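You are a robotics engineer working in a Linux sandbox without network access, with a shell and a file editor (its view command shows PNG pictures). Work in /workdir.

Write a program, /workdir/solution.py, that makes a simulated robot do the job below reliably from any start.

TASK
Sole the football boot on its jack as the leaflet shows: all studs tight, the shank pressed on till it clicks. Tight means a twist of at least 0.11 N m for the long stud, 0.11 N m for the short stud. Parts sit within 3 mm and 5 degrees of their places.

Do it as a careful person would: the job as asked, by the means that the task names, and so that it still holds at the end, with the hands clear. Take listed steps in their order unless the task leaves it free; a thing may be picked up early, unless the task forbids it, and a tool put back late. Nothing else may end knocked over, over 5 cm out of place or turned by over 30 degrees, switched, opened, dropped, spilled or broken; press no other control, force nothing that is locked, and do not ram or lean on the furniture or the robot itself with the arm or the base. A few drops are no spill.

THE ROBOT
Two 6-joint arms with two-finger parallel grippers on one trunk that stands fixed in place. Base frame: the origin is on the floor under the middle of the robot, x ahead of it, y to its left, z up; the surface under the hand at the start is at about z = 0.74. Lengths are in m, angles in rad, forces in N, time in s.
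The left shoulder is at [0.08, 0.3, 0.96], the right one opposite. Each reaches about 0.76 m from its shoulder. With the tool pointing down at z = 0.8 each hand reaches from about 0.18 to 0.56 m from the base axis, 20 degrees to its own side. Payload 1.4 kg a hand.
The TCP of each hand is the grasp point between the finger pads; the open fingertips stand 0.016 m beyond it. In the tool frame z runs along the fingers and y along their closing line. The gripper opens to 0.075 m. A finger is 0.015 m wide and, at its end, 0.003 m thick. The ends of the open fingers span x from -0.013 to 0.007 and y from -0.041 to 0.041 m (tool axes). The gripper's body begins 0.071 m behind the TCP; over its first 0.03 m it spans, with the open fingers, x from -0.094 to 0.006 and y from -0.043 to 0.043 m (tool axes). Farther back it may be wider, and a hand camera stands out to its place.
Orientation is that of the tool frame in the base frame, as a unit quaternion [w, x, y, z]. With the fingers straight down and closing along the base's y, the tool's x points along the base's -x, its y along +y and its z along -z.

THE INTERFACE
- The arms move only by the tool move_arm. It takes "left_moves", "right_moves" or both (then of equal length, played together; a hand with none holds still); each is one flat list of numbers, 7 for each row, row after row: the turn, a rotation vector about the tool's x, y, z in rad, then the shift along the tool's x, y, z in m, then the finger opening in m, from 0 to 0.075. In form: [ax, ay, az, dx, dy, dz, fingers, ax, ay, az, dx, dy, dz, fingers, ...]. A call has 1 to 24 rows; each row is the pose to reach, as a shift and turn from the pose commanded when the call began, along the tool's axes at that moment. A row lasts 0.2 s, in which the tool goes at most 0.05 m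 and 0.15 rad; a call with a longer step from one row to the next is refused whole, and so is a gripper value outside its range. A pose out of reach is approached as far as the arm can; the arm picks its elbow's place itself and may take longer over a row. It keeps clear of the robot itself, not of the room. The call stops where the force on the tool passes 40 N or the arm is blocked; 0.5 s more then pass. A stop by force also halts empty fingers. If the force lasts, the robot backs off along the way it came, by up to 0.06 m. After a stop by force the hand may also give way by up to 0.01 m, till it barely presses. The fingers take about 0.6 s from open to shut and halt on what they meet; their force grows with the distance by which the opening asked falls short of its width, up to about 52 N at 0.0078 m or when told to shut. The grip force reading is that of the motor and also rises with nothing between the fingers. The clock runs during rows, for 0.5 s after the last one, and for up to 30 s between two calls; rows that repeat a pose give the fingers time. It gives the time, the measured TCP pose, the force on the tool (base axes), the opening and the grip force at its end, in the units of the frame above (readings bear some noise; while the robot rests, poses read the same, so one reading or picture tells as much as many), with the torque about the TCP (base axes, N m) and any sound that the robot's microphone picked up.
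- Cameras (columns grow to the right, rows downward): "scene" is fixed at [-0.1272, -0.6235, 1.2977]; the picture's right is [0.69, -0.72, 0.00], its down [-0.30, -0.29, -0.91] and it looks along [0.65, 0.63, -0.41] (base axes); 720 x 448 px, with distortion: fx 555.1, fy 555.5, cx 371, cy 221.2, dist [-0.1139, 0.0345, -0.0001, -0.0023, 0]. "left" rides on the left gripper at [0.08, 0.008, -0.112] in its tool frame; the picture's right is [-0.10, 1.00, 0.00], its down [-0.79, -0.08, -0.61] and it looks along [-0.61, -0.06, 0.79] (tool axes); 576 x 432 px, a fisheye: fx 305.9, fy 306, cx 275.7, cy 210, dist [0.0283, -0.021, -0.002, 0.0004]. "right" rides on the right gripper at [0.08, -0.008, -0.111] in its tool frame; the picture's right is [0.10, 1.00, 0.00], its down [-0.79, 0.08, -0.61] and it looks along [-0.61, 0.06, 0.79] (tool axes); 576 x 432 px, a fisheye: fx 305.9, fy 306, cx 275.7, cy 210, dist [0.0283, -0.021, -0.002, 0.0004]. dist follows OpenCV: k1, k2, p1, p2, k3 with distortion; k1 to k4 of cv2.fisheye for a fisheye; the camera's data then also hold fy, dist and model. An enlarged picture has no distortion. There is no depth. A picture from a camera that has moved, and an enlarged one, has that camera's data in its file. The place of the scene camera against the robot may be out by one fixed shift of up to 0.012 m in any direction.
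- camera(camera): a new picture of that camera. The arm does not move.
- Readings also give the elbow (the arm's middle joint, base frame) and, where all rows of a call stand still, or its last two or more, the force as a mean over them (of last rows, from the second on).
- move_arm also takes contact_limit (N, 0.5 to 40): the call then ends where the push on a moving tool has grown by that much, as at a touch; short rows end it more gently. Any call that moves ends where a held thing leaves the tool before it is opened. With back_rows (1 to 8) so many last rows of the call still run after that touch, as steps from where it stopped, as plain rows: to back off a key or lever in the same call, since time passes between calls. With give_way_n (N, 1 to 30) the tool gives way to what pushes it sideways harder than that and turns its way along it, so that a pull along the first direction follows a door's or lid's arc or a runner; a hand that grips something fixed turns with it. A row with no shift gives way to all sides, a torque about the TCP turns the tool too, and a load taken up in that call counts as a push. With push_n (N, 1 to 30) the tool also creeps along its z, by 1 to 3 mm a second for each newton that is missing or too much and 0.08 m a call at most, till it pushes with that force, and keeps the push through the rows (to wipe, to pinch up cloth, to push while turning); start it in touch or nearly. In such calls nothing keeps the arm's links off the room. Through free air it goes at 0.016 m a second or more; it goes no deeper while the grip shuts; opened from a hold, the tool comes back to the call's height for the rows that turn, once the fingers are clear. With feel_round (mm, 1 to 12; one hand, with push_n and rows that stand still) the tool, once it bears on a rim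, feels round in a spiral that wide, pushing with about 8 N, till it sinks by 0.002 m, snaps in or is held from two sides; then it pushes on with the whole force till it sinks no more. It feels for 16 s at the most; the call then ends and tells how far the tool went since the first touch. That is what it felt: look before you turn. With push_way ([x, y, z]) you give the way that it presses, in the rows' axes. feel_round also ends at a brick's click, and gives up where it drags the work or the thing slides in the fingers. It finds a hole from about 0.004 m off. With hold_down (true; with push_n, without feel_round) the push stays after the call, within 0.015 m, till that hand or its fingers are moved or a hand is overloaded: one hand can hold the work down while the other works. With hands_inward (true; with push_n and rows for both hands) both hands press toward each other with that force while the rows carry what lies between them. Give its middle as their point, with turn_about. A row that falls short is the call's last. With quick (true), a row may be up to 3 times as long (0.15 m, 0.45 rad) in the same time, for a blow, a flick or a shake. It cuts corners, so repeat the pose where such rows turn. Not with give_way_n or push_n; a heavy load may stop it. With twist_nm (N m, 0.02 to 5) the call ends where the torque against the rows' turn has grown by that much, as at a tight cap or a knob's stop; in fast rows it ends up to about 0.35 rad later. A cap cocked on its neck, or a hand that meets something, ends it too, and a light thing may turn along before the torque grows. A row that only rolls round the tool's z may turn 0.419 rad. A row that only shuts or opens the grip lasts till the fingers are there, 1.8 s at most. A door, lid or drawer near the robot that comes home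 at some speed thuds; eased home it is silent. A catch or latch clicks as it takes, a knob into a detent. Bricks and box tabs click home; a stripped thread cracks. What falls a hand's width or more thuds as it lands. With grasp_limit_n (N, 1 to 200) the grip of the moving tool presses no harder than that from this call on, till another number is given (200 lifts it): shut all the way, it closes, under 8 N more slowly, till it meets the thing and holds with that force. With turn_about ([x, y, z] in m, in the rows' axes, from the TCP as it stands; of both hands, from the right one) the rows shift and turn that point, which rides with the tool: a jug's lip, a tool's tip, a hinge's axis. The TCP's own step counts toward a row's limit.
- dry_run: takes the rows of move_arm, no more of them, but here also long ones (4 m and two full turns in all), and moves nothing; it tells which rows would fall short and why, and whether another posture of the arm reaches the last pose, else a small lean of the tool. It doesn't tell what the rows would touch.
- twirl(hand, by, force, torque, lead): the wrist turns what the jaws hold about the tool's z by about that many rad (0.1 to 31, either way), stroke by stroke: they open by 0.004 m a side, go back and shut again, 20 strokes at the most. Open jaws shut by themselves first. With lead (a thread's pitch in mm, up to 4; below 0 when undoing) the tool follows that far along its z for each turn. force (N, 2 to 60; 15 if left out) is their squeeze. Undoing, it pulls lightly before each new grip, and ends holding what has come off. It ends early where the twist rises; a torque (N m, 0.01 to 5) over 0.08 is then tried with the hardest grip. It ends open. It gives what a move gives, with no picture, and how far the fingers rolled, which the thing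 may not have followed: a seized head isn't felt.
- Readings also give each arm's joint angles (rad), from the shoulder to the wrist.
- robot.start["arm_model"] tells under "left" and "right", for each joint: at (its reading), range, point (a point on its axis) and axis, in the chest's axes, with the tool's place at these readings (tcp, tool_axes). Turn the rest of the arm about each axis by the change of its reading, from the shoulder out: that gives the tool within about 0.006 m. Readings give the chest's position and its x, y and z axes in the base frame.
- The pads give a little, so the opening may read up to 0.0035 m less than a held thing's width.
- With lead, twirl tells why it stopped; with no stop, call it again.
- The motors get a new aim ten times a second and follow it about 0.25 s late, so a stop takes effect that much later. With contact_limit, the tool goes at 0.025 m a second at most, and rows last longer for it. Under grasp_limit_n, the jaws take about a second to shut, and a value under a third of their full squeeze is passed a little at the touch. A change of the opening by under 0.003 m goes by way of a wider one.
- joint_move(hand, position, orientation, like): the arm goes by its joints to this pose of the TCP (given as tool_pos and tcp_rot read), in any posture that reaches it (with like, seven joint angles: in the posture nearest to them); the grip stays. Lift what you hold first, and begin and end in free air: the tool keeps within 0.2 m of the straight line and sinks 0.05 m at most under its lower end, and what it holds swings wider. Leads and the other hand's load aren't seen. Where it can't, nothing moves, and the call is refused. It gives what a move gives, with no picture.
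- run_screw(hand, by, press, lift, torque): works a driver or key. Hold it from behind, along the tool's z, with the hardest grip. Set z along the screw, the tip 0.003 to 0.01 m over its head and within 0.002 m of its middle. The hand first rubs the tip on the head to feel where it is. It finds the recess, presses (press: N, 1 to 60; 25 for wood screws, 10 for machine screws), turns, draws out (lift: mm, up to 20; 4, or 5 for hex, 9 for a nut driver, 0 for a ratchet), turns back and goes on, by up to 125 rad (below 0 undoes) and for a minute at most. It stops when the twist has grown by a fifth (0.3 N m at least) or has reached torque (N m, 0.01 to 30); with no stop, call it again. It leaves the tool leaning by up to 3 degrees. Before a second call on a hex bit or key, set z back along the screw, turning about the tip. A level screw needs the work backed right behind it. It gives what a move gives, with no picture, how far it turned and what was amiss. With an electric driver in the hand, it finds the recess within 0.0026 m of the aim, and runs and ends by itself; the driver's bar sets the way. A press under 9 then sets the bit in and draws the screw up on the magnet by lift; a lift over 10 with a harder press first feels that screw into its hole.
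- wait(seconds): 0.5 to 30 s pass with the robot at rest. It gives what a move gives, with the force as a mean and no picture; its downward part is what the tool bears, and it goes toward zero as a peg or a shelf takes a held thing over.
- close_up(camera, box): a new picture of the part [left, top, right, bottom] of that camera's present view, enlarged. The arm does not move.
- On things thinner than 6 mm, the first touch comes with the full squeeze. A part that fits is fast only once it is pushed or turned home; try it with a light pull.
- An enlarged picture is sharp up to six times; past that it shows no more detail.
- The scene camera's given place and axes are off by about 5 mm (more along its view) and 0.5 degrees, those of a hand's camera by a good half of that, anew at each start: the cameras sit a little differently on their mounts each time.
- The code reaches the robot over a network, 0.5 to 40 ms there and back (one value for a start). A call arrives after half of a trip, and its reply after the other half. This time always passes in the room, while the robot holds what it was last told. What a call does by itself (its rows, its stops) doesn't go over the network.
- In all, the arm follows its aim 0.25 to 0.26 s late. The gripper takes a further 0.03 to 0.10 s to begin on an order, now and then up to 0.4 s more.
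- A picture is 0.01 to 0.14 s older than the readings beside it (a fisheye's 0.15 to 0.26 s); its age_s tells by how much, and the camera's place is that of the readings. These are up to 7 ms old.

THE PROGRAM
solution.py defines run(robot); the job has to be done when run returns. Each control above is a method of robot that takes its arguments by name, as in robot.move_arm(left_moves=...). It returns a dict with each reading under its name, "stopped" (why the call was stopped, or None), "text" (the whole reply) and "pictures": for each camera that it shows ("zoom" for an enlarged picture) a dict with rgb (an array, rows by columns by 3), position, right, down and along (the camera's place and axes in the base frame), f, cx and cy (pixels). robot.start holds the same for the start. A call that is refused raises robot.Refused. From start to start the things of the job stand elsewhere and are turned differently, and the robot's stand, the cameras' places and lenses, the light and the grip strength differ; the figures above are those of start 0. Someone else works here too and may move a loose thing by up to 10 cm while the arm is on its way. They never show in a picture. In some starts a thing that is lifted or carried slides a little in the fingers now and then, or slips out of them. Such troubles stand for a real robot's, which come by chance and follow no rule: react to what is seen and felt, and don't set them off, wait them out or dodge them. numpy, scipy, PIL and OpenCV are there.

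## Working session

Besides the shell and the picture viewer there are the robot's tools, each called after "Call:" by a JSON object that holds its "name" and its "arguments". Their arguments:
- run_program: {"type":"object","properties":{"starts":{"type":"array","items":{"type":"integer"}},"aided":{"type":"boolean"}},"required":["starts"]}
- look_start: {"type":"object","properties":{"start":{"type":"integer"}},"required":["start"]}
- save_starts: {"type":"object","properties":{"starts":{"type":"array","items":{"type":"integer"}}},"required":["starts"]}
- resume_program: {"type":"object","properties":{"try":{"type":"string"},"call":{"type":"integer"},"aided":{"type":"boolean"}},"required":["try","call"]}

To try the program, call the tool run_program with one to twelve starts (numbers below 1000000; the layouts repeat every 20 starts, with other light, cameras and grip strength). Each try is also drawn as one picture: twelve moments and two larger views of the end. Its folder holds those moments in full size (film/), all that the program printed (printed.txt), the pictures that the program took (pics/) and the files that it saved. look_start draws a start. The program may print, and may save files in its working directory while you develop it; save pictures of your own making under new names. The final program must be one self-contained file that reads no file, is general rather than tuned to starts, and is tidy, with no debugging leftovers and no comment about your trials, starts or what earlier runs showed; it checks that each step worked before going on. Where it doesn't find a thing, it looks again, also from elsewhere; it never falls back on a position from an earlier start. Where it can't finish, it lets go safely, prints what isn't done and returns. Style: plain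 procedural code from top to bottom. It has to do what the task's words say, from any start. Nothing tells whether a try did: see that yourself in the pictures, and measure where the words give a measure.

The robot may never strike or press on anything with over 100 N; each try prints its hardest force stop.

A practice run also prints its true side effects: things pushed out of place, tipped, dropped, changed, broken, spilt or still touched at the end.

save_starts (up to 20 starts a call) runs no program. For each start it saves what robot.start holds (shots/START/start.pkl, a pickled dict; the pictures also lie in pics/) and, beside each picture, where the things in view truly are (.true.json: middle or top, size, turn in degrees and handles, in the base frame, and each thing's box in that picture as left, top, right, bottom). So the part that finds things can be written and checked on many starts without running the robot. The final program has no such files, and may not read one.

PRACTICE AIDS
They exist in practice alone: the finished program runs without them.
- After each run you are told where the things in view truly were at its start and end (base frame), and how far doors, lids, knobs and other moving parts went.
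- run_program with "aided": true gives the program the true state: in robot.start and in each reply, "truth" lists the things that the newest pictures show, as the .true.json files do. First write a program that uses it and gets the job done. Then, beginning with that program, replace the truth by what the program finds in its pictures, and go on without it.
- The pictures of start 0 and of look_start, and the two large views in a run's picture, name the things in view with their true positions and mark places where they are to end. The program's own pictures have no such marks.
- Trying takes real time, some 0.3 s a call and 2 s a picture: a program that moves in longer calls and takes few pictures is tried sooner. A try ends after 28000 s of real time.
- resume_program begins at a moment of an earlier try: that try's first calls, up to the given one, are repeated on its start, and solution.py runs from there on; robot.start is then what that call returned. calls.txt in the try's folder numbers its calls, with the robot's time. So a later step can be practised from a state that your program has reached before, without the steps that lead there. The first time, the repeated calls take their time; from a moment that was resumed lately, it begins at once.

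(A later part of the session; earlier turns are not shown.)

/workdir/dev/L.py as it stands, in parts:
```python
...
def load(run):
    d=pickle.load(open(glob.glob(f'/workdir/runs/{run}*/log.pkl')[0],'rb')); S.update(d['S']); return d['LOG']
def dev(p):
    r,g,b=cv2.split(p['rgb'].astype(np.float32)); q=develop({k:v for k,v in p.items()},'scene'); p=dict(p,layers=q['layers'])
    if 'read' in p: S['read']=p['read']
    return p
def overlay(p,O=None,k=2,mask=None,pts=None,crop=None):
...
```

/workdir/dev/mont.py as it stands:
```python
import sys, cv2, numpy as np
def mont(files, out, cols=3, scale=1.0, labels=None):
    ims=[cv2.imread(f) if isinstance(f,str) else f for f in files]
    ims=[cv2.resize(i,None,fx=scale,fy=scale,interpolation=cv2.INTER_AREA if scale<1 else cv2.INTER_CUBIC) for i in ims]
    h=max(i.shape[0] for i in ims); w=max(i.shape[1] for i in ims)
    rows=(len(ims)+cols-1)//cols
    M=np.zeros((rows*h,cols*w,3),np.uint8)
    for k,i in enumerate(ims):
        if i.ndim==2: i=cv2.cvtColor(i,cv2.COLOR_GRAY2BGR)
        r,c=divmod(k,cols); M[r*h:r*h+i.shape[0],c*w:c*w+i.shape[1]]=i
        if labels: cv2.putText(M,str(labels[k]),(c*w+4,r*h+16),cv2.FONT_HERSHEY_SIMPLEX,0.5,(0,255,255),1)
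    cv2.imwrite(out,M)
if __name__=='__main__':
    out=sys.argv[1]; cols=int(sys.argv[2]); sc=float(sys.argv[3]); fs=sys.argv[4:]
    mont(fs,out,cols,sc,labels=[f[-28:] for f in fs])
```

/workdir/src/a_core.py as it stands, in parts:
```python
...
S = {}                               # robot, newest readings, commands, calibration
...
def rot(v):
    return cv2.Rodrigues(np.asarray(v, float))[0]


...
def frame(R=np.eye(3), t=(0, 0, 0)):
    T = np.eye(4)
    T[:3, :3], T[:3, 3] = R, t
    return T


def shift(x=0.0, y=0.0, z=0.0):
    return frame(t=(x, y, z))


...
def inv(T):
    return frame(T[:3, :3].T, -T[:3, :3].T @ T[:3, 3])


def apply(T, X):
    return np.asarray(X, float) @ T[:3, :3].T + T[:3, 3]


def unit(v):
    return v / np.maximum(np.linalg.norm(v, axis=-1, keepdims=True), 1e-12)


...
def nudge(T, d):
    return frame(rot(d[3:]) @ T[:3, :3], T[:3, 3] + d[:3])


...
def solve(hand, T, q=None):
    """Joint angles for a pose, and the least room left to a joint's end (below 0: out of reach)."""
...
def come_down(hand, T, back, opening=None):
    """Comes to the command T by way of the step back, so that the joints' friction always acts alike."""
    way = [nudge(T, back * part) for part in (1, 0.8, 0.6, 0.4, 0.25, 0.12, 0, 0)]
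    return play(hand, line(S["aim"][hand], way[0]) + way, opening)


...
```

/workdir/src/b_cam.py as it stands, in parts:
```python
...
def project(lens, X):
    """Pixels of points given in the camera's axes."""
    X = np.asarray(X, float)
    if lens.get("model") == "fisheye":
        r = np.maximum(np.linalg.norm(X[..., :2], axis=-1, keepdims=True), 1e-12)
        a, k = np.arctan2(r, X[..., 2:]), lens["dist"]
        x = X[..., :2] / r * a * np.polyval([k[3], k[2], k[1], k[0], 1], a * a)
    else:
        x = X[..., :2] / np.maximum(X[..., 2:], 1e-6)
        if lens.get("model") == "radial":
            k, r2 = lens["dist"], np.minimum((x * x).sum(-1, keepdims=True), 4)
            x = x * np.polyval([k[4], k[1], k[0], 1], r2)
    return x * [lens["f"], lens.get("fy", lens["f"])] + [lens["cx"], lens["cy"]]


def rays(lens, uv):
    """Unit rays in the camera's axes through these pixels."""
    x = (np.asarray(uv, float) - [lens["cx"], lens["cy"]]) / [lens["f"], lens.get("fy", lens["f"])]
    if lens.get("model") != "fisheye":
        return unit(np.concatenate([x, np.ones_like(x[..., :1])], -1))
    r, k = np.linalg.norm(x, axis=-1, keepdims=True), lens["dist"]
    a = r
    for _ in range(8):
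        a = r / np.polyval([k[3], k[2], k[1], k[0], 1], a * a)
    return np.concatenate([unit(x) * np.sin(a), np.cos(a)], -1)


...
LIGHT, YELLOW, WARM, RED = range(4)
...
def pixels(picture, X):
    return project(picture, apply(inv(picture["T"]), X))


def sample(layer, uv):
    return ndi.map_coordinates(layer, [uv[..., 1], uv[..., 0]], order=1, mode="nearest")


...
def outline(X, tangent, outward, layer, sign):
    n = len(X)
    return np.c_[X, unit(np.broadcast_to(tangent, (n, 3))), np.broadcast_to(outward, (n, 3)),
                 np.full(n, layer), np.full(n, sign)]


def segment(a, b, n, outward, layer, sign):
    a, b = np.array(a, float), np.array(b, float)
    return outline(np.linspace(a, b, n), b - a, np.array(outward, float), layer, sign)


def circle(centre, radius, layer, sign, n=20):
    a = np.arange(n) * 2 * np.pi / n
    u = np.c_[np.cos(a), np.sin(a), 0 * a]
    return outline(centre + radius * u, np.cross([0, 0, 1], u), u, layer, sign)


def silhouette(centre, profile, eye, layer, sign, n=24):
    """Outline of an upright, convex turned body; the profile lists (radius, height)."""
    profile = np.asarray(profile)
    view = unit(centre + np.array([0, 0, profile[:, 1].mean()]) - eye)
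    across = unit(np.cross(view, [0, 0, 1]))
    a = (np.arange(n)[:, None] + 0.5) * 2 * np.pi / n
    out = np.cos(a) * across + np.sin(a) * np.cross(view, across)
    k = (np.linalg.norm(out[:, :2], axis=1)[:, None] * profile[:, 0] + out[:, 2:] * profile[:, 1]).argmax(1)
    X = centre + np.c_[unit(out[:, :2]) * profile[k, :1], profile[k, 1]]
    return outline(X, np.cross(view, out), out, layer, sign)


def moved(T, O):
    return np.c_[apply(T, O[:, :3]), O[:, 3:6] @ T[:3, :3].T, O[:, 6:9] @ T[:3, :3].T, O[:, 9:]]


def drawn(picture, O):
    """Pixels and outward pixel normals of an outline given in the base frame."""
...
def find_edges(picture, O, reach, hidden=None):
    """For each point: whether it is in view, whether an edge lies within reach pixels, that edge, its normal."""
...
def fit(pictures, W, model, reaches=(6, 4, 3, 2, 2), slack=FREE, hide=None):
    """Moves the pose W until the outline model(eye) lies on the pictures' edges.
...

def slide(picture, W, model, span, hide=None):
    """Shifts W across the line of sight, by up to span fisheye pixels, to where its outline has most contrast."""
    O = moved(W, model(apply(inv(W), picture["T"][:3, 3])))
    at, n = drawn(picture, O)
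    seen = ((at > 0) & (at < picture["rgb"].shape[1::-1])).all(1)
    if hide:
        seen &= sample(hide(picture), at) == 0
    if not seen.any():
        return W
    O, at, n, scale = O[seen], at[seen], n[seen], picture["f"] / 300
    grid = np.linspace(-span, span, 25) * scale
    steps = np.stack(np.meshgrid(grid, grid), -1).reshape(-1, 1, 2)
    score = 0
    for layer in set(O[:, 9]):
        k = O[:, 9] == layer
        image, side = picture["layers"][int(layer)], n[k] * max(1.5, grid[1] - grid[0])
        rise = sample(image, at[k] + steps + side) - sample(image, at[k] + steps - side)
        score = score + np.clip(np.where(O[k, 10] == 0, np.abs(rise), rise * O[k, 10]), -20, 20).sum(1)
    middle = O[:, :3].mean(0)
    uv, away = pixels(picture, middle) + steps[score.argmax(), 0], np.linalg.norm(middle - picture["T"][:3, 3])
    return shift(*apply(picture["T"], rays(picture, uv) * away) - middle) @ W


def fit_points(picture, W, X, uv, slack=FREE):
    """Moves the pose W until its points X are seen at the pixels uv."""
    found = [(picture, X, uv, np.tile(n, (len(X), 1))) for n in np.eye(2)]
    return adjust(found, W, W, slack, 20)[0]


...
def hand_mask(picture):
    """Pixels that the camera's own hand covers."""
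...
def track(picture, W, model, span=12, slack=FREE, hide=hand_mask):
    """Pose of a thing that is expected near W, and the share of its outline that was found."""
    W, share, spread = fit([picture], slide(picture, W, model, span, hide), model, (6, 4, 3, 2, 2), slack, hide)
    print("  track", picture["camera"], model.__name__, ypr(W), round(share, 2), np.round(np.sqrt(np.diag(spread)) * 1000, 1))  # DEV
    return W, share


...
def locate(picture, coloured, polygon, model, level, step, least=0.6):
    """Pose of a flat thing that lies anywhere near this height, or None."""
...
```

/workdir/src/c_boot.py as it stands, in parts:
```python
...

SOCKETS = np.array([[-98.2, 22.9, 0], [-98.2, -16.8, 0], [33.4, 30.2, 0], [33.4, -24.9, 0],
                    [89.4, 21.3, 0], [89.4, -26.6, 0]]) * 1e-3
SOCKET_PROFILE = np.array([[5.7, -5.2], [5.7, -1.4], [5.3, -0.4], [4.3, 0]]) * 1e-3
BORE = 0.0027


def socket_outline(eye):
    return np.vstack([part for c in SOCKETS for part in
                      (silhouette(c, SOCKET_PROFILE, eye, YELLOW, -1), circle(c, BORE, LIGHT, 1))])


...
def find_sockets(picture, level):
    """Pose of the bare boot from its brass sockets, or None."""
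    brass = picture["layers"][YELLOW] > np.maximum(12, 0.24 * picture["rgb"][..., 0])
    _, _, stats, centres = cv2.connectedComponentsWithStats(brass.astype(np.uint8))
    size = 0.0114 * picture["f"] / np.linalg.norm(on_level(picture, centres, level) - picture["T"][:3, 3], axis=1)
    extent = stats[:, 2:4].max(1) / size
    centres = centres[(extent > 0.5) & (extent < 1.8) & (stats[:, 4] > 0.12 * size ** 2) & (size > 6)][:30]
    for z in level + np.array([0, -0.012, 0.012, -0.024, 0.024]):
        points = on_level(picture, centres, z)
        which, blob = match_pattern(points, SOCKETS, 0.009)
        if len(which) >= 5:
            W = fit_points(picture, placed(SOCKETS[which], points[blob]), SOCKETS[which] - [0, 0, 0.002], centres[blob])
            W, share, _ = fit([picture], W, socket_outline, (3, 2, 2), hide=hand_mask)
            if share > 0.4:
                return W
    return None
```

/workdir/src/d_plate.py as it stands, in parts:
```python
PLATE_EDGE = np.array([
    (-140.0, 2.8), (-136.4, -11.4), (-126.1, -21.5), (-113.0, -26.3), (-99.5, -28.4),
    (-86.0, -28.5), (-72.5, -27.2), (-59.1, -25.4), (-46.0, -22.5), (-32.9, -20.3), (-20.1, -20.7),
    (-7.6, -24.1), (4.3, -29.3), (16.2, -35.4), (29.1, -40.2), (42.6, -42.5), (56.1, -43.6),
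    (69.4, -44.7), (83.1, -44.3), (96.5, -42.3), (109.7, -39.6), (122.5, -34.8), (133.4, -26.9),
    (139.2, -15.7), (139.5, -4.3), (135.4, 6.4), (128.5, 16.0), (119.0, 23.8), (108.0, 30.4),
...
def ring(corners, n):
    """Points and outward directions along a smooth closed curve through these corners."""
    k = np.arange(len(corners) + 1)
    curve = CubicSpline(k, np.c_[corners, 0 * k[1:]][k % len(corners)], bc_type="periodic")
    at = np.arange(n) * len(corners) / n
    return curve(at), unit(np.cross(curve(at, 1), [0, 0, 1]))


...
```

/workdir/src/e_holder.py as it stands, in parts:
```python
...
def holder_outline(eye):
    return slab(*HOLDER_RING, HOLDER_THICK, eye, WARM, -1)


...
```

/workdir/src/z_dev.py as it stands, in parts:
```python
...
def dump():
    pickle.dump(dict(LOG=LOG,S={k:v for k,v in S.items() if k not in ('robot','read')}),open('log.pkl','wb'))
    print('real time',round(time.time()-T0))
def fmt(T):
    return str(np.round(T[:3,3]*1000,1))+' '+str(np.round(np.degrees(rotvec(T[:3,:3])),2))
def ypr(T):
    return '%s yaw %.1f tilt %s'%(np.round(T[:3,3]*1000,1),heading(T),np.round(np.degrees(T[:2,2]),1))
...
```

```bash
cd /workdir; cat > dev/h5.py <<'E'
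from L import *
groups=pickle.load(open('/tmp/groups.pkl','rb'))
N=len(PLATE_EDGE); base,nrm=ring(PLATE_EDGE,N)
names=[]; x0=[]; sd=[]
def par(n,v,s):
    v=np.atleast_1d(v).ravel(); names.extend([n]*len(v)); x0.extend(v); sd.extend([s]*len(v))
par('edge',np.zeros(N),1); par('f',1.,1); par('th',5.,.5)
par('st',[[55,-36.4,39.2],[62,-37,38.6],[69,-37.6,37.9],[112.3,-31.6,21.7],[119.4,-29,17.1]],1); par('hw',1.15,.3); par('sz',0.1,.3)
par('so',SOCKETS[:,:2]*1000,.5); par('hole',[6.6,-.4],.5); par('holefar',[6.8,-.3],.5); par('bore',[2.7,-.6],.5); par('rim',[5.5,-1.],.5); par('off',[0,0,0],.6)
names=np.array(names); x0=np.array(x0); sd=np.array(sd)
def arc(c,r,eye,side,layer,sign,n=10):
    O=circle(c,r,layer,sign,2*n); return O
def model(x,eye,on):
    g=lambda n:x[names==n]*1e-3
    X,out=ring(PLATE_EDGE+nrm[:,:2]*g('edge')[:,None],160)
    t=np.cross([0,0,1],out); f=g('f')[0]; th=g('th')[0]
    facing=((eye-X)*out).sum(1)>0
    n=unit(np.cross(t,eye-X)); n*=np.sign((n*out).sum(1))[:,None]
    c=X-f*out; c[:,2]=np.where(facing,-th+f,-f)
    parts=[outline(c+f*n,t,n,YELLOW,-1)]; kind=['edge']*160
    hw=g('hw')[0]; z=g('sz')[0]
    for xx,lo,hi in g('st').reshape(-1,3):
        parts+=[segment((xx+s*hw,lo+.002,z),(xx+s*hw,hi-.002,z),8,(s,0,0),LIGHT,1) for s in (-1,1)]
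        parts+=[segment((xx-.0003,e,z),(xx+.0003,e,z),2,(0,s,0),LIGHT,1) for e,s in ((lo,-1),(hi,1))]; kind+=['stripe']*16+['end']*4
    so=np.c_[g('so').reshape(-1,2),np.zeros(6)]
    def half(c,rz,side,layer,sign,span=75,n=9):
        a=np.arctan2(*(side*(eye-c))[1::-1])+np.radians(np.linspace(-span,span,n)); u=np.c_[np.cos(a),np.sin(a),0*a]
        return outline(c+rz[0]*u+[0,0,rz[1]],np.cross([0,0,1],u),u,layer,sign)
    for c in so:
        parts+=[half(c,g('hole'),1,YELLOW,1)]; kind+=['hole']*9
        if on: parts+=[half(c,g('holefar'),-1,LIGHT,1,85)]; kind+=['holefar']*9
    if on:
        o=g('off'); D=shift(o[0],o[1])@frame(rot([0,0,o[2]*10]))
        for c in apply(D,so):
            parts+=[half(c,g('bore'),1,LIGHT,1,100),half(c,g('rim'),-1,WARM,-1,80)]; kind+=['bore']*9+['rim']*9
    return np.vstack(parts),np.array(kind)
x=x0.copy(); keys=list(groups); Ws=[groups[k][0] for k in keys]; NP=len(x)
def hide(p):
    m=hand_mask(p)
    return m
for it,reach in enumerate((3,2,2,1.5,1.5,1.5)):
    H=np.zeros((NP+6*len(keys)+2,)*2); b=np.zeros(len(H)); stat={}
    for gi,k in enumerate(keys):
        W=Ws[gi]; on=groups[k][1]; ps=groups[k][2]; eye=apply(inv(W),ps[0]['T'][:3,3])
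        O,kind=model(x,eye,on); dO=[(model(x+1e-3*e,eye,on)[0][:,:3]-O[:,:3])/1e-3 for e in np.eye(NP)]
        for p in ps:
            scale=np.sqrt(p['f']/300)
            v,ok,edge,n=find_edges(p,moved(W,O),np.ceil(reach*scale),hide(p))
            X=O[ok,:3]; at=pixels(p,apply(W,X)); n=n[ok]
            g=np.stack([((pixels(p,apply(W,X+e))-at)*n).sum(1)*1e5 for e in np.eye(3)*1e-5],1)
            miss=((edge[ok]-at)*n).sum(1)/scale
            A=np.zeros((len(X),len(H))); A[:,:NP]=np.stack([(d[ok]*g).sum(1) for d in dO],1)/scale
            A[:,NP+6*gi:NP+6*gi+6]=np.c_[g,np.cross(X,g)]/scale
            if p['f']>400 and len(ps)>1: A[:,-2:]=n*p['f']/306/scale*(1 if it==5 else 0)
            w=1/(1+(miss/(.2*reach))**2)/.3**2
            H+=A.T@(A*w[:,None]); b+=A.T@(w*miss)
            for kk in set(kind): stat.setdefault((kk,p['f']>400),[]).extend(miss[kind[ok]==kk])
    H[:NP,:NP]+=np.diag(1/sd**2); b[:NP]-=(x-x0)/sd**2
    # smooth edge, fix length
    D=np.zeros((N,len(H)))
    P=PLATE_EDGE*1000+nrm[:,:2]*x[:N,None]
    r=np.zeros(N)
    for i in range(N):
        for j,c in zip(range(-2,3),(1,-4,6,-4,1)):
            D[i,(i+j)%N]=c*nrm[(i+j)%N,:2]@nrm[i,:2]; r[i]+=c*P[(i+j)%N]@nrm[i,:2]
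    H+=D.T@D/1.0**2; b-=D.T@r/1.0**2
    H[-2:,-2:]+=np.eye(2)
    H[NP:-2,NP:-2]+=np.eye(6*len(keys))*1e2
    d=np.linalg.solve(H,b)
    if it==5: print('zoom offset',d[-2:]); break
    x+=d[:NP]
    for gi in range(len(keys)): Ws[gi]=Ws[gi]@nudge(np.eye(4),d[NP+6*gi:NP+6*gi+6])
print({k:(len(v),round(np.median(v),2),round(np.median(np.abs(v))*1.48,2)) for k,v in sorted(stat.items())})
for n in dict.fromkeys(names): print(n,np.round(x[names==n],2).tolist())
P=PLATE_EDGE*1000+nrm[:,:2]*x[:N,None]; print([tuple(q) for q in np.round(P,1).tolist()]); R=ring(P,1000)[0]; print(R.min(0),R.max(0))
ims=[]
for gi,k in enumerate(keys):
    print(k,ypr(Ws[gi]))
    for p in groups[k][2]:
        if p['f']>400: ims.append(overlay(p,moved(Ws[gi],model(x,apply(inv(Ws[gi]),p['T'][:3,3]),groups[k][1])[0]),k=1))
mont([ims[i] for i in (0,5,11,15,17,20)],'/workdir/dev/m1.png',3,1)
pickle.dump((x,Ws),open('/tmp/bundle.pkl','wb'))
E
time python dev/h5.py
```

```text
zoom offset [0.25554535 0.34539919]
{(np.str_('bore'), False): (277, np.float64(0.52), np.float64(1.09)), (np.str_('bore'), True): (568, np.float64(-0.06), np.float64(0.35)), (np.str_('edge'), False): (1728, np.float64(-0.06), np.float64(0.43)), (np.str_('edge'), True): (1975, np.float64(0.03), np.float64(0.22)), (np.str_('end'), False): (232, np.float64(0.01), np.float64(0.53)), (np.str_('end'), True): (265, np.float64(0.03), np.float64(0.23)), (np.str_('hole'), False): (590, np.float64(0.12), np.float64(0.47)), (np.str_('hole'), True): (678, np.float64(-0.08), np.float64(0.24)), (np.str_('holefar'), False): (307, np.float64(-0.27), np.float64(0.44)), (np.str_('holefar'), True): (571, np.float64(0.11), np.float64(0.31)), (np.str_('rim'), False): (38, np.float64(-0.76), np.float64(1.12)), (np.str_('rim'), True): (538, np.float64(0.0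), np.float64(0.43)), (np.str_('stripe'), False): (909, np.float64(0.21), np.float64(0.69)), (np.str_('stripe'), True): (1083, np.float64(0.04), np.float64(0.26))}
edge [-0.4, -0.73, -0.77, -0.71, -0.67, -0.49, -0.36, -0.88, -0.94, -0.82, -0.7, -0.62, -0.42, -0.46, -0.14, 0.1, 0.24, 0.34, 0.09, 0.16, 0.18, 0.2, -0.14, -0.34, -0.47, -0.33, -0.25, -0.24, -0.36, -0.38, -0.44, -0.1, 0.15, 0.27, 0.05, 0.31, 0.2, 0.13, 0.07, -0.04, 0.35, 0.2, 0.29, 0.41, 0.32, 0.83, 0.47, 0.16]
f [0.99]
th [5.77]
st [54.67, -36.83, 38.59, 61.65, -37.47, 38.0, 68.63, -38.12, 37.25, 111.48, -32.27, 20.96, 118.45, -29.65, 16.26]
hw [1.18]
sz [0.14]
so [-97.88, 23.35, -97.86, -16.41, 33.72, 30.05, 33.77, -24.91, 89.54, 20.99, 89.56, -26.78]
hole [6.73, -0.3]
holefar [6.66, -0.48]
bore [2.77, -0.63]
rim [5.22, -1.15]
off [0.08, 0.09, -0.47]
[(-139.6, 2.8), (-135.8, -11.0), (-125.7, -20.8), (-112.8, -25.6), (-99.4, -27.7), (-86.0, -28.0), (-72.5, -26.8), (-59.3, -24.5), (-46.2, -21.6), (-33.0, -19.5), (-20.0, -20.0), (-7.4, -23.5), (4.5, -28.9), (16.4, -35.0), (29.1, -40.1), (42.6, -42.6), (56.1, -43.8), (69.4, -45.0), (83.1, -44.4), (96.5, -42.5), (109.7, -39.8), (122.6, -35.0), (133.3, -26.8), (138.9, -15.6), (139.0, -4.4), (135.1, 6.2), (128.3, 15.8), (118.9, 23.6), (107.8, 30.1), (96.0, 35.4), (83.7, 40.0), (71.4, 43.4), (58.6, 45.0), (45.1, 46.2), (32.2, 46.8), (19.2, 45.4), (6.2, 42.7), (-7.0, 39.9), (-20.4, 37.9), (-33.8, 36.1), (-47.3, 35.2), (-60.8, 35.1), (-74.2, 35.2), (-87.5, 35.3), (-100.7, 34.6), (-113.9, 32.3), (-126.6, 27.2), (-136.3, 16.9)]
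[-139.60408086  -45.07690344    0.        ] [139.5635428   46.77044629   0.        ]
('015', 'left', 14.1) [557.1 378.9 760.4] yaw 25.1 tilt [-0.1 -2.3]
('015', 'left', 16.4) [557.2 371.8 762. ] yaw 25.4 tilt [-0.6 -1.6]
('015', 'left', 20.9) [556.6 370.9 762.3] yaw 25.4 tilt [-0.4 -1.8]
('015', 'left', 56.4) [540.5  89.2 908.9] yaw -88.7 tilt [-0.6 -0.8]
('015', 'left', 58.7) [540.1  86.3 911.4] yaw -88.7 tilt [-1.  -0.6]
('015', 'left', 60.7) [539.3  86.5 914.4] yaw -88.6 tilt [-1.6 -0.8]
('015', 'right', 65.3) [538.3  83.2 899. ] yaw -88.0 tilt [0.6 1.9]
('015', 'right', 67.5) [538.1  79.6 899.1] yaw -88.2 tilt [0.8 2.9]
('017', 'right', 97.2) [537.5  84.4 897.6] yaw -88.0 tilt [0.9 2.1]
('017', 'left', 97.2) [538.7  87.3 909.5] yaw -88.8 tilt [-0.5 -0.6]
('014', '010_left') [557.7 378.8 761. ] yaw 25.1 tilt [-0.3 -2. ]
('014', '013_left') [556.6 375.6 759.8] yaw 25.0 tilt [-0.1 -1.5]
('014', '017_left') [557.5 375.1 762.7] yaw 24.6 tilt [-0.4 -2.3]
real	0m22.204s
user	0m30.364s
sys	0m0.252s
```

View /workdir/dev/m1.png

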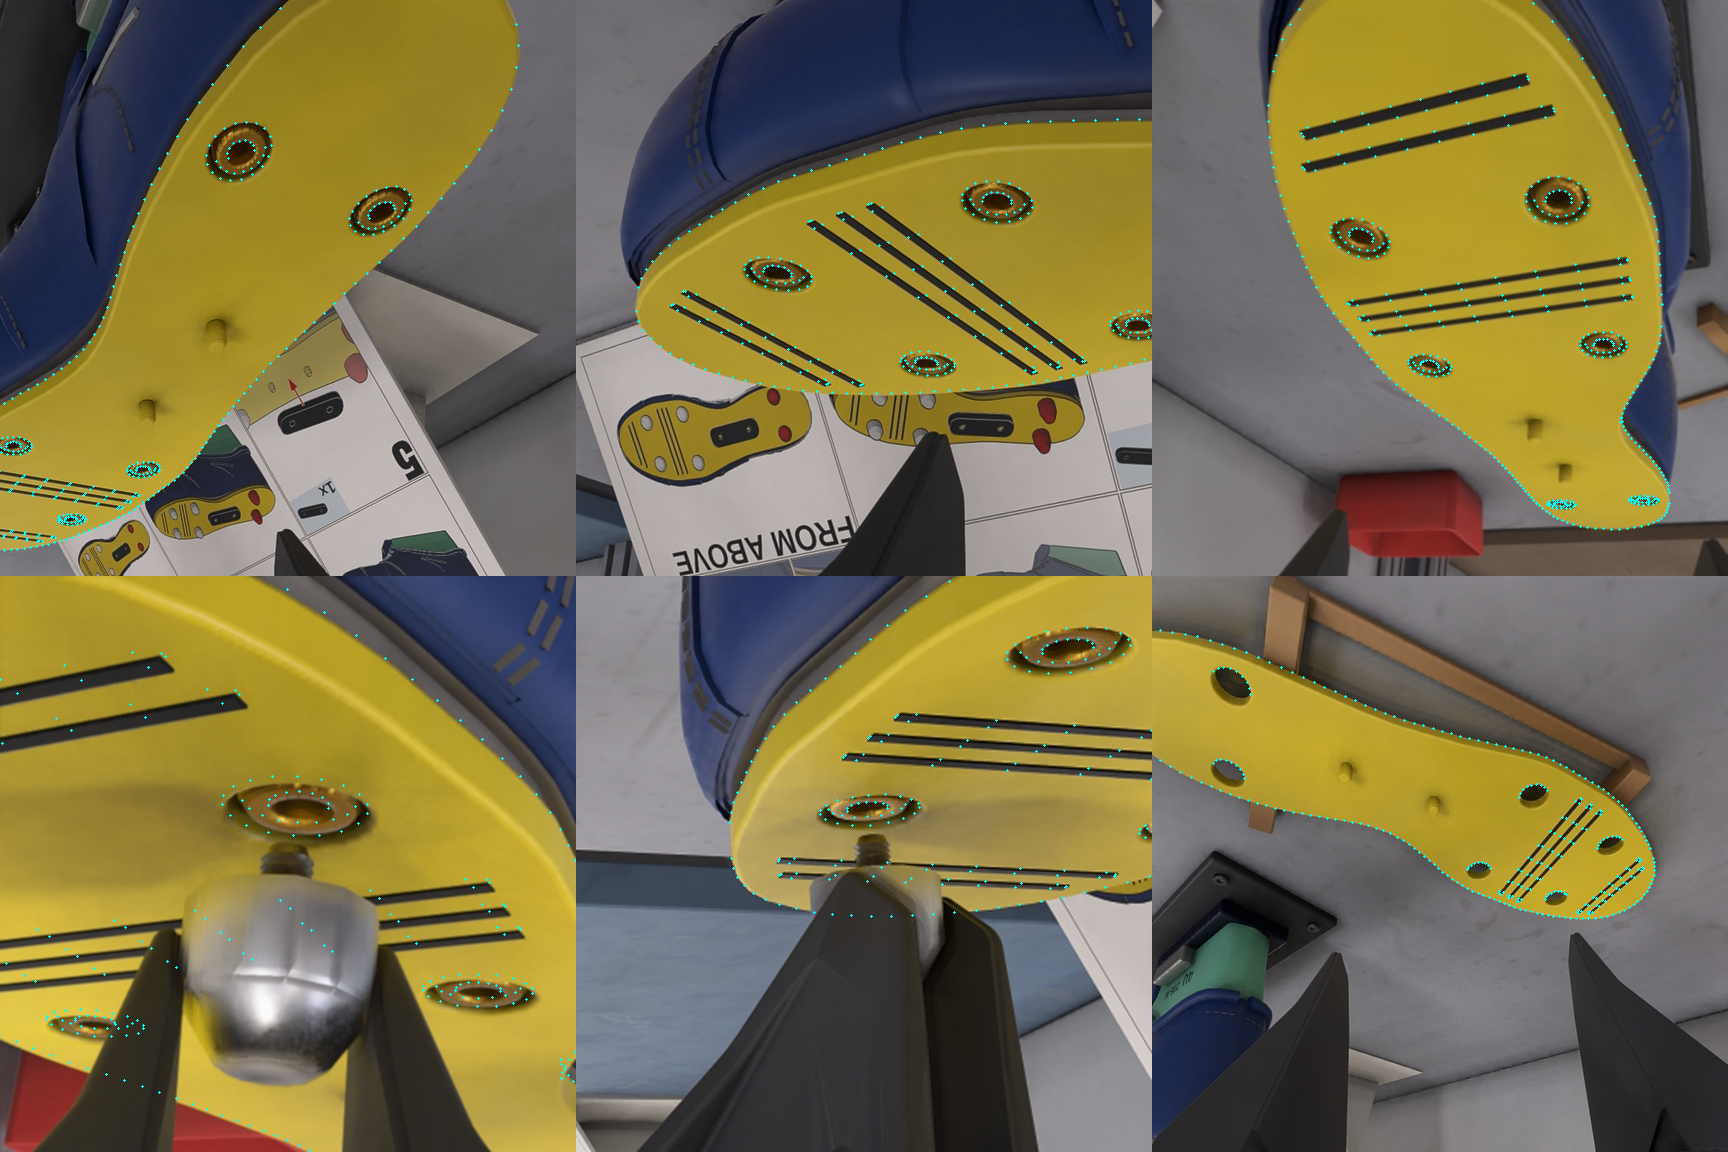

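```bash
cd /workdir; cat > dev/h6.py <<'E'
from L import *
L=load('017')
for p in L[-6:]:
    p=dev(p); W=S['W'] if p['camera']=='right' else S['WL']
    W,sh,cov=fit([p],W,plate_outline,(6,4,3,2,2),slack=(.02,.02,.02,.01,.01,.01),hide=hand_mask)
    print(p['camera'],round(p['f']),p.get('age_s'),fmt(p['tool']),np.round(apply(W,SOCKETS[5])*1000,2),ypr(W),round(sh,2),np.round(apply(inv(p['T']),apply(W,SOCKETS[5]))*1000,2))
print(p.keys())
E
python dev/h6.py; tail -8 runs/017_start0/calls.txt | cut -c1-200
```

```text
right 306 0.223 [514.4  -5.7 931.7] [-74.55 124.22  25.86] [513.9   -4.96 901.36] [538.1  85.  897.4] yaw -88.5 tilt [0.5 2.4] 0.87 [  2.61 -33.7  146.01]
right 306 0.225 [514.2  -7.4 927.7] [-74.21 125.05  25.16] [513.49  -5.05 900.73] [537.9  84.9 896.6] yaw -88.6 tilt [0.6 2.5] 0.85 [  3.33 -29.94 146.78]
right 1606 0.215 [514.2  -7.4 927.5] [-74.22 125.07  25.17] [513.37  -6.46 901.96] [537.   83.7 898.1] yaw -88.1 tilt [0.7 2.3] 0.59 [  2.76 -29.   145.17]
left 2124 0.169 [454.9 122.  975.9] [ 75.41 116.87 -31.02] [514.35  -3.85 907.69] [539.1  86.1 909. ] yaw -88.9 tilt [-0.7 -0.7] 0.81 [  7.91 -52.95 283.4 ]
right 589 0.221 [514.2  -7.4 927.5] [-74.22 125.07  25.16] [513.64  -4.18 901.74] [537.7  85.9 898. ] yaw -88.4 tilt [0.5 2.3] 0.75 [  3.46 -28.61 147.33]
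left 1288 0.152 [454.9 122.  975.9] [ 75.41 116.87 -31.02] [514.33  -4.06 907.57] [539.3  85.8 908.9] yaw -89.0 tilt [-0.6 -0.7] 0.9 [  7.81 -53.04 283.61]
dict_keys(['position', 'right', 'down', 'along', 'f', 'cx', 'cy', 'age_s', 'rgb', 'camera', 'T', 'tool', 'width', 'name', 'read', 'aim', 'layers'])
106 94.6 s move_arm
107 94.6 s camera
108 97.2 s move_arm
109 97.2 s camera
110 97.3 s close_up
111 97.3 s close_up
112 97.3 s close_up
113 97.3 s close_up
```

```bash
cd /workdir; python - <<'E'
import re
s=open('src/b_cam.py').read()
s=s.replace('''    return x * [lens["f"], lens.get("fy", lens["f"])] + [lens["cx"], lens["cy"]]''','''    return x * [lens["f"], lens.get("fy", lens["f"])] + [lens["cx"], lens["cy"]] - 0.5''')
s=s.replace('''x = (np.asarray(uv, float) - [lens["cx"], lens["cy"]])''','''x = (np.asarray(uv, float) + 0.5 - [lens["cx"], lens["cy"]])''')
s=s.replace('''def silhouette(''','''def arc(centre, radius, towards, span, layer, sign, n=9):
    """The part of a level circle that lies within span degrees of a direction."""
    a = np.arctan2(towards[1], towards[0]) + np.radians(np.linspace(-span, span, n))
    u = np.c_[np.cos(a), np.sin(a), 0 * a]
    return outline(centre + radius * u, np.cross([0, 0, 1], u), u, layer, sign)


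def silhouette(''')
s=s.replace('''def circle(centre, radius, layer, sign, n=20):
    a = np.arange(n) * 2 * np.pi / n
    u = np.c_[np.cos(a), np.sin(a), 0 * a]
    return outline(centre + radius * u, np.cross([0, 0, 1], u), u, layer, sign)


''','')
open('src/b_cam.py','w').write(s)
s=open('src/a_core.py').read()
s=s.replace("(1, 0.8, 0.6, 0.4, 0.25, 0.12, 0, 0)","(1, 0.75, 0.5, 0.3, 0.15, 0.05, 0, 0, 0, 0)")
open('src/a_core.py','w').write(s)
s=open('src/c_boot.py').read()
s=s.replace('''[[-98.2, 22.9, 0], [-98.2, -16.8, 0], [33.4, 30.2, 0], [33.4, -24.9, 0],
                    [89.4, 21.3, 0], [89.4, -26.6, 0]]''','''[[-97.9, 23.35, 0], [-97.9, -16.4, 0], [33.75, 30.05, 0], [33.75, -24.9, 0],
                    [89.55, 21.0, 0], [89.55, -26.8, 0]]''')
s=s.replace('[[5.7, -5.2], [5.7, -1.4], [5.3, -0.4], [4.3, 0]]','[[5.7, -5.7], [5.7, -1.9], [5.3, -0.9], [4.3, -0.5]]')
s=s.replace('''BORE = 0.0027
''','''UP = np.array([0, 0, 1.0])
''')
s=s.replace('circle(c, BORE, LIGHT, 1))])','arc(c - 0.0006 * UP, 0.00275, eye - c, 170, LIGHT, 1, 18))])')
s=s.replace('SOCKETS[which] - [0, 0, 0.002]','SOCKETS[which] - 0.0025 * UP')
open('src/c_boot.py','w').write(s)
E
cat > src/d_plate.py <<'E'


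PLATE_EDGE = np.array([
    (-139.6, 2.8), (-135.8, -11.0), (-125.7, -20.8), (-112.8, -25.6), (-99.4, -27.7), (-86.0, -28.0),
    (-72.5, -26.8), (-59.3, -24.5), (-46.2, -21.6), (-33.0, -19.5), (-20.0, -20.0), (-7.4, -23.5),
    (4.5, -28.9), (16.4, -35.0), (29.1, -40.1), (42.6, -42.6), (56.1, -43.8), (69.4, -45.0),
    (83.1, -44.4), (96.5, -42.5), (109.7, -39.8), (122.6, -35.0), (133.3, -26.8), (138.9, -15.6),
    (139.0, -4.4), (135.1, 6.2), (128.3, 15.8), (118.9, 23.6), (107.8, 30.1), (96.0, 35.4),
    (83.7, 40.0), (71.4, 43.4), (58.6, 45.0), (45.1, 46.2), (32.2, 46.8), (19.2, 45.4),
    (6.2, 42.7), (-7.0, 39.9), (-20.4, 37.9), (-33.8, 36.1), (-47.3, 35.2), (-60.8, 35.1),
    (-74.2, 35.2), (-87.5, 35.3), (-100.7, 34.6), (-113.9, 32.3), (-126.6, 27.2), (-136.3, 16.9)]) * 1e-3
STRIPES = np.array([(54.67, -36.8, 38.6), (61.65, -37.5, 38.0), (68.63, -38.1, 37.3),
                    (111.48, -32.3, 21.0), (118.45, -29.7, 16.3)]) * 1e-3       # x, and y of both ends
PEGS = np.array([[-50.4, 8.5, 0], [-8.4, 8.5, 0]]) * 1e-3


def ring(corners, n):
    """Points and outward directions along a smooth closed curve through these corners."""
    k = np.arange(len(corners) + 1)
    curve = CubicSpline(k, np.c_[corners, 0 * k[1:]][k % len(corners)], bc_type="periodic")
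    at = np.arange(n) * len(corners) / n
    return curve(at), unit(np.cross(curve(at, 1), UP))


def slab(X, out, thickness, rounding, eye, layer, sign):
    """Outline of a flat thing: its upper edge, or the lower one where the side faces the eye."""
    tangent = np.cross(UP, out)
    normal = unit(np.cross(tangent, eye - X))
    normal *= np.sign((normal * out).sum(1))[:, None]
    depth = np.where(((eye - X) * out).sum(1) > 0, thickness - rounding, rounding)
    return outline(X - np.outer(depth, UP) + rounding * (normal - out), tangent, normal, layer, sign)


PLATE_RING = ring(PLATE_EDGE, 160)
STRIPE_EDGES = np.vstack([part for x, low, high in STRIPES for s, end in ((-1, low), (1, high)) for part in (
    segment((x + s * 0.00118, low + 0.002, 1e-4), (x + s * 0.00118, high - 0.002, 1e-4), 10, (s, 0, 0), LIGHT, 1),
    segment((x - 0.0003, end, 1e-4), (x + 0.0003, end, 1e-4), 2, (0, s, 0), LIGHT, 1))])


def plate_outline(eye):
    holes = [arc(c - 0.0003 * UP, 0.0067, eye - c, 75, YELLOW, 1) for c in SOCKETS]
    return np.vstack([slab(*PLATE_RING, 0.0058, 0.001, eye, YELLOW, -1), STRIPE_EDGES] + holes)


def sole_outline(eye):
    """The plate on the boot, where the far sides of its holes show as well."""
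    return np.vstack([plate_outline(eye)] + [arc(c - 0.0005 * UP, 0.00666, c - eye, 85, LIGHT, 1) for c in SOCKETS])


def bore_outline(eye):
    """A socket that looks through the plate, about its own middle."""
    return np.vstack([arc(-0.00063 * UP, 0.00277, eye, 100, LIGHT, 1, 16), arc(-0.00115 * UP, 0.00522, -eye, 80, WARM, -1, 16)])


def is_yellow(rgb):
    r, g, b = np.moveaxis(rgb.astype(float), -1, 0)
    return (np.minimum(r, g) - b > 0.4 * r + 4) & (g > 0.72 * r)


def find_plate(picture, level):
    """Pose of the plate near this height, or None."""
    return locate(picture, is_yellow, PLATE_RING[0], plate_outline, level, 0.004)
E
sed -i 's/slab(\*HOLDER_RING, HOLDER_THICK, eye/slab(*HOLDER_RING, HOLDER_THICK, 0, eye/' src/e_holder.py
cat > dev/h7.py <<'E'
from L import *
def rel(p,W): return dict(p,T=inv(W)@p['T'])
def spigot(eye,r=2.25,rt=1.85,z=-6.):
    side=unit(np.cross(eye,UP))
    O=[segment(s*side*r*1e-3-.0027*UP,s*side*r*1e-3-.0046*UP,8,s*side,YELLOW,1) for s in(-1,1)]
    O.append(arc(z*1e-3*UP,.0016,eye,50,YELLOW,1,7))
    O+=[segment(s*side*rt*1e-3-.0053*UP,s*side*(rt-.05)*1e-3-.0058*UP,3,s*side,YELLOW,1) for s in(-1,1)]
    return np.vstack(O)
L=load('017'); ims=[]; ps=[]
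for i in (-4,-3):
    p=dev(L[i]); W=S['W'] if p['camera']=='right' else S['WL']
    W,sh=track(p,W,sole_outline,4,slack=(.003,.003,.003,.01,.01,.01))
    K=W@shift(*SOCKETS[5]); K2,sh,cov=fit([p],K,bore_outline,(4,3,2,1.5),slack=(.001,.001,1e-5,1e-5,1e-5,1e-5)); print('bore',fmt(inv(K)@K2),sh)
    ps.append(rel(p,K2))
    if i==-4: X0=inv(K2)@p['tool']@S['G']; print('X0',ypr(X0))
X,sh,cov=fit(ps,X0,spigot,(8,6,4,3,2,2),slack=(.003,.003,.003,1e-5,1e-5,1e-5)); print(ypr(X),sh,np.sqrt(np.diag(cov))*1000)
for p in ps:
    eye=p['T'][:3,3]
    O=np.vstack([moved(X,spigot(apply(inv(X),eye))),bore_outline(eye)])
    ims.append(overlay(p,O,k=4,crop=(pixels(p,[0,0,.005]),100)))
mont(ims,'/workdir/dev/m1.png',3,1)
E
python dev/h7.py
```

```text
  track right sole_outline [537.1  84.4 898.3] yaw -88.0 tilt [0.7 2.2] 0.82 [0.5 0.2 0.1 1.6 1.8 1.5]
bore [-0.1 -0.3  0. ] [ 0.  0. -0.] 1.0
X0 [0.6 1.8 7.1] yaw 149.5 tilt [-0.3 -0.1]
  track left sole_outline [539.1  87.  909.4] yaw -88.9 tilt [-0.6 -0.5] 0.83 [1.  0.5 0.5 2.7 1.9 2.5]
bore [ 0.1 -0.2  0. ] [ 0. -0. -0.] 1.0
[-0.2  1.3  6.8] yaw 149.5 tilt [-0.3 -0.1] 0.3620689655172414 [0.21583999 0.10263711 0.10828491 0.01       0.01       0.01      ]
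```

View /workdir/dev/m1.png

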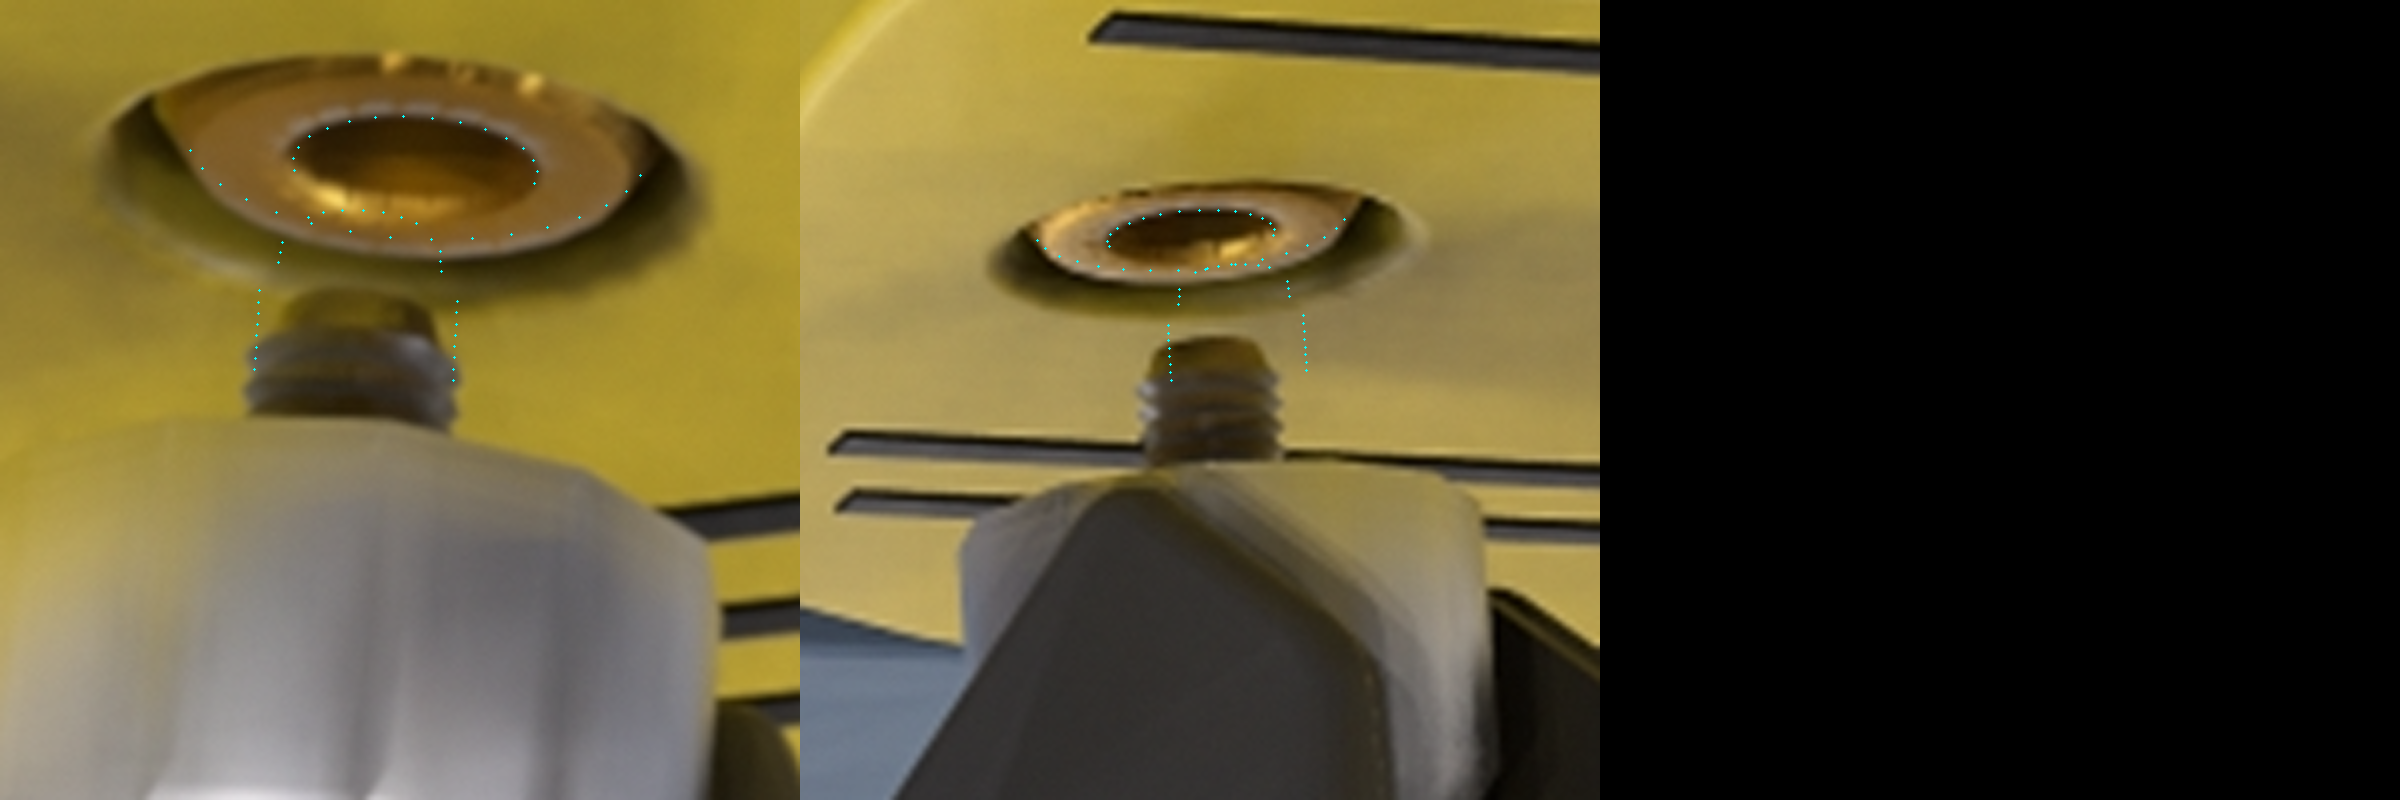

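```bash
cd /workdir; python - <<'E'
s=open('src/b_cam.py').read()
a=s.index('def slide('); b=s.index('def fit_points(')
s=s[:a]+'''def contrast(picture, O, steps, side, hide=None):
    """How well an outline lies on edges after each of these pixel steps; side is half an edge's breadth."""
    at, n = drawn(picture, O)
    seen = ((at > 0) & (at < picture["rgb"].shape[1::-1])).all(1)
    if hide:
        seen &= sample(hide(picture), at) == 0
    score = np.zeros(len(steps))
    for layer in set(O[seen, 9]):
        k = seen & (O[:, 9] == layer)
        image, uv = picture["layers"][int(layer)], at[k] + steps[:, None]
        rise = sample(image, uv + side * n[k]) - sample(image, uv - side * n[k])
        score += np.tanh(np.where(O[k, 10] == 0, np.abs(rise), rise * O[k, 10]) / 25).sum(1)
    return score


def slide(picture, W, model, span, hide=None):
    """Shifts W across the line of sight, by up to span fisheye pixels, to where its outline has most contrast."""
    O = moved(W, model(apply(inv(W), picture["T"][:3, 3])))
    grid = np.linspace(-span, span, 25) * picture["f"] / 300
    steps = np.stack(np.meshgrid(grid, grid), -1).reshape(-1, 2)
    step = steps[contrast(picture, O, steps, max(1.5, grid[1] - grid[0]), hide).argmax()]
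    middle = O[:, :3].mean(0)
    away = np.linalg.norm(middle - picture["T"][:3, 3])
    return shift(*apply(picture["T"], rays(picture, pixels(picture, middle) + step) * away) - middle) @ W


def sweep(pictures, W, model, span, hide=None):
    """Shifts a small thing by up to span in space, to where its outline has most contrast in all pictures."""
    grid = np.linspace(-span, span, 21)
    shifts = np.stack(np.meshgrid(grid, grid, grid), -1).reshape(-1, 3)
    score = 0
    for picture in pictures:
        O = moved(W, model(apply(inv(W), picture["T"][:3, 3])))
        scale = picture["f"] / np.linalg.norm(W[:3, 3] - picture["T"][:3, 3])
        steps = pixels(picture, W[:3, 3] + shifts) - pixels(picture, W[:3, 3])
        score = score + contrast(picture, O, steps, max(1.5, scale * (grid[1] - grid[0])), hide)
    return shift(*shifts[score.argmax()]) @ W


def seen_from(W, picture):
    """The picture with its camera's pose given in the frame W."""
    return dict(picture, T=inv(W) @ picture["T"], tool=inv(W) @ picture["tool"])


'''+s[b:]
open('src/b_cam.py','w').write(s)
s=open('src/d_plate.py').read()
s=s.replace("arc(-0.00115 * UP, 0.00522, -eye, 80, WARM, -1, 16)","arc(-0.0008 * UP, 0.0053, -eye, 80, RED, -1, 16)")
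open('src/d_plate.py','w').write(s)
E
cat > src/f_stud.py <<'E'


# ---------------------------------------------------------------- the studs
# A stud's frame lies amid its seat, z along its axis; the threaded spigot hangs below.

SPIGOT = 0.006


def spigot_outline(eye):
    across = unit(np.cross(eye, UP))
    parts = [arc(-SPIGOT * UP, 0.0016, eye, 50, YELLOW, 1, 8)]
    for side in (across, -across):
        parts += [segment(0.00225 * side - 0.0027 * UP, 0.00225 * side - 0.0045 * UP, 8, side, YELLOW, 1),
                  segment(0.00185 * side - 0.0053 * UP, 0.0018 * side - 0.0058 * UP, 3, side, YELLOW, 1)]
    return np.vstack(parts)
E
cat > dev/h7.py <<'E'
from L import *
ims=[]
for run,ii in (('017',(-4,-3)),('018',(0,1))):
  L=load(run); ps=[]
  for i in ii:
    p=dev(L[i]); W=S['W'] if p['camera']=='right' else S['WL']
    W,sh=track(p,W,sole_outline,4,slack=(.003,.003,.003,.01,.01,.01))
    K=W@shift(*SOCKETS[5]); K2,sh,cov=fit([p],K,bore_outline,(4,3,2,1.5),slack=(.001,.001,1e-5,1e-5,1e-5,1e-5)); print('bore',fmt(inv(K)@K2),sh)
    ps.append(seen_from(K2,p))
    if p['camera']=='right': X0=inv(K2)@p['tool']@S['G']; print('X0',ypr(X0))
  X=sweep(ps,X0,spigot_outline,.004); print(ypr(X))
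  X,sh,cov=fit(ps,X,spigot_outline,(3,2,2),slack=(.003,.003,.003,1e-5,1e-5,1e-5)); print(ypr(X),sh,np.sqrt(np.diag(cov))*1000,fmt(inv(ps[0]['tool'])@X))
  for p in ps:
    eye=p['T'][:3,3]
    O=np.vstack([moved(X,spigot_outline(apply(inv(X),eye))),bore_outline(eye)])
    ims.append(overlay(p,O,k=4,crop=(pixels(p,[0,0,.003]),(100,70))))
mont(ims,'/workdir/dev/m1.png',2,1)
E
python dev/h7.py
```

```text
  track right sole_outline [537.1  84.4 898.3] yaw -88.0 tilt [0.7 2.2] 0.82 [0.5 0.2 0.1 1.6 1.8 1.6]
bore [ 0.2 -0.4 -0. ] [-0. -0.  0.] 0.96875
X0 [0.4 1.8 7.1] yaw 149.5 tilt [-0.3 -0.1]
  track left sole_outline [539.1  87.  909.4] yaw -88.9 tilt [-0.6 -0.5] 0.83 [1.  0.5 0.5 2.7 1.9 2.5]
bore [-0.2 -0.3 -0. ] [-0.  0. -0.] 1.0
[0.8 0.6 9.1] yaw 149.5 tilt [-0.3 -0.1]
[1.  0.7 9. ] yaw 149.5 tilt [-0.3 -0.1] 0.7 [0.13387848 0.06949321 0.15144033 0.01       0.01       0.01      ] [ 9.7  0.6 13.2] [  -0.44 -139.78   -0.5 ]
  track right sole_outline [537.9  83.8 898.4] yaw -87.8 tilt [0.7 2.2] 0.82 [0.5 0.2 0.1 1.5 1.6 1.5]
bore [-0.1 -0.4 -0. ] [-0. -0. -0.] 0.875
X0 [-2.   0.7  4.9] yaw 149.5 tilt [-0.1 -0.1]
  track left sole_outline [539.3  86.2 909.5] yaw -88.6 tilt [-0.6 -0.5] 0.77 [1.  0.5 0.5 2.8 2.  2.6]
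bore [-0.4 -0.4 -0. ] [-0.  0. -0.] 0.875
[-2.4 -0.5  7.7] yaw 149.5 tilt [-0.1 -0.1]
[-2.4 -0.5  7.5] yaw 149.5 tilt [-0.1 -0.1] 0.6166666666666667 [0.13676243 0.10938938 0.09176096 0.01       0.01       0.01      ] [ 8.6  1.3 13.2] [  -0.44 -139.78   -0.5 ]
```

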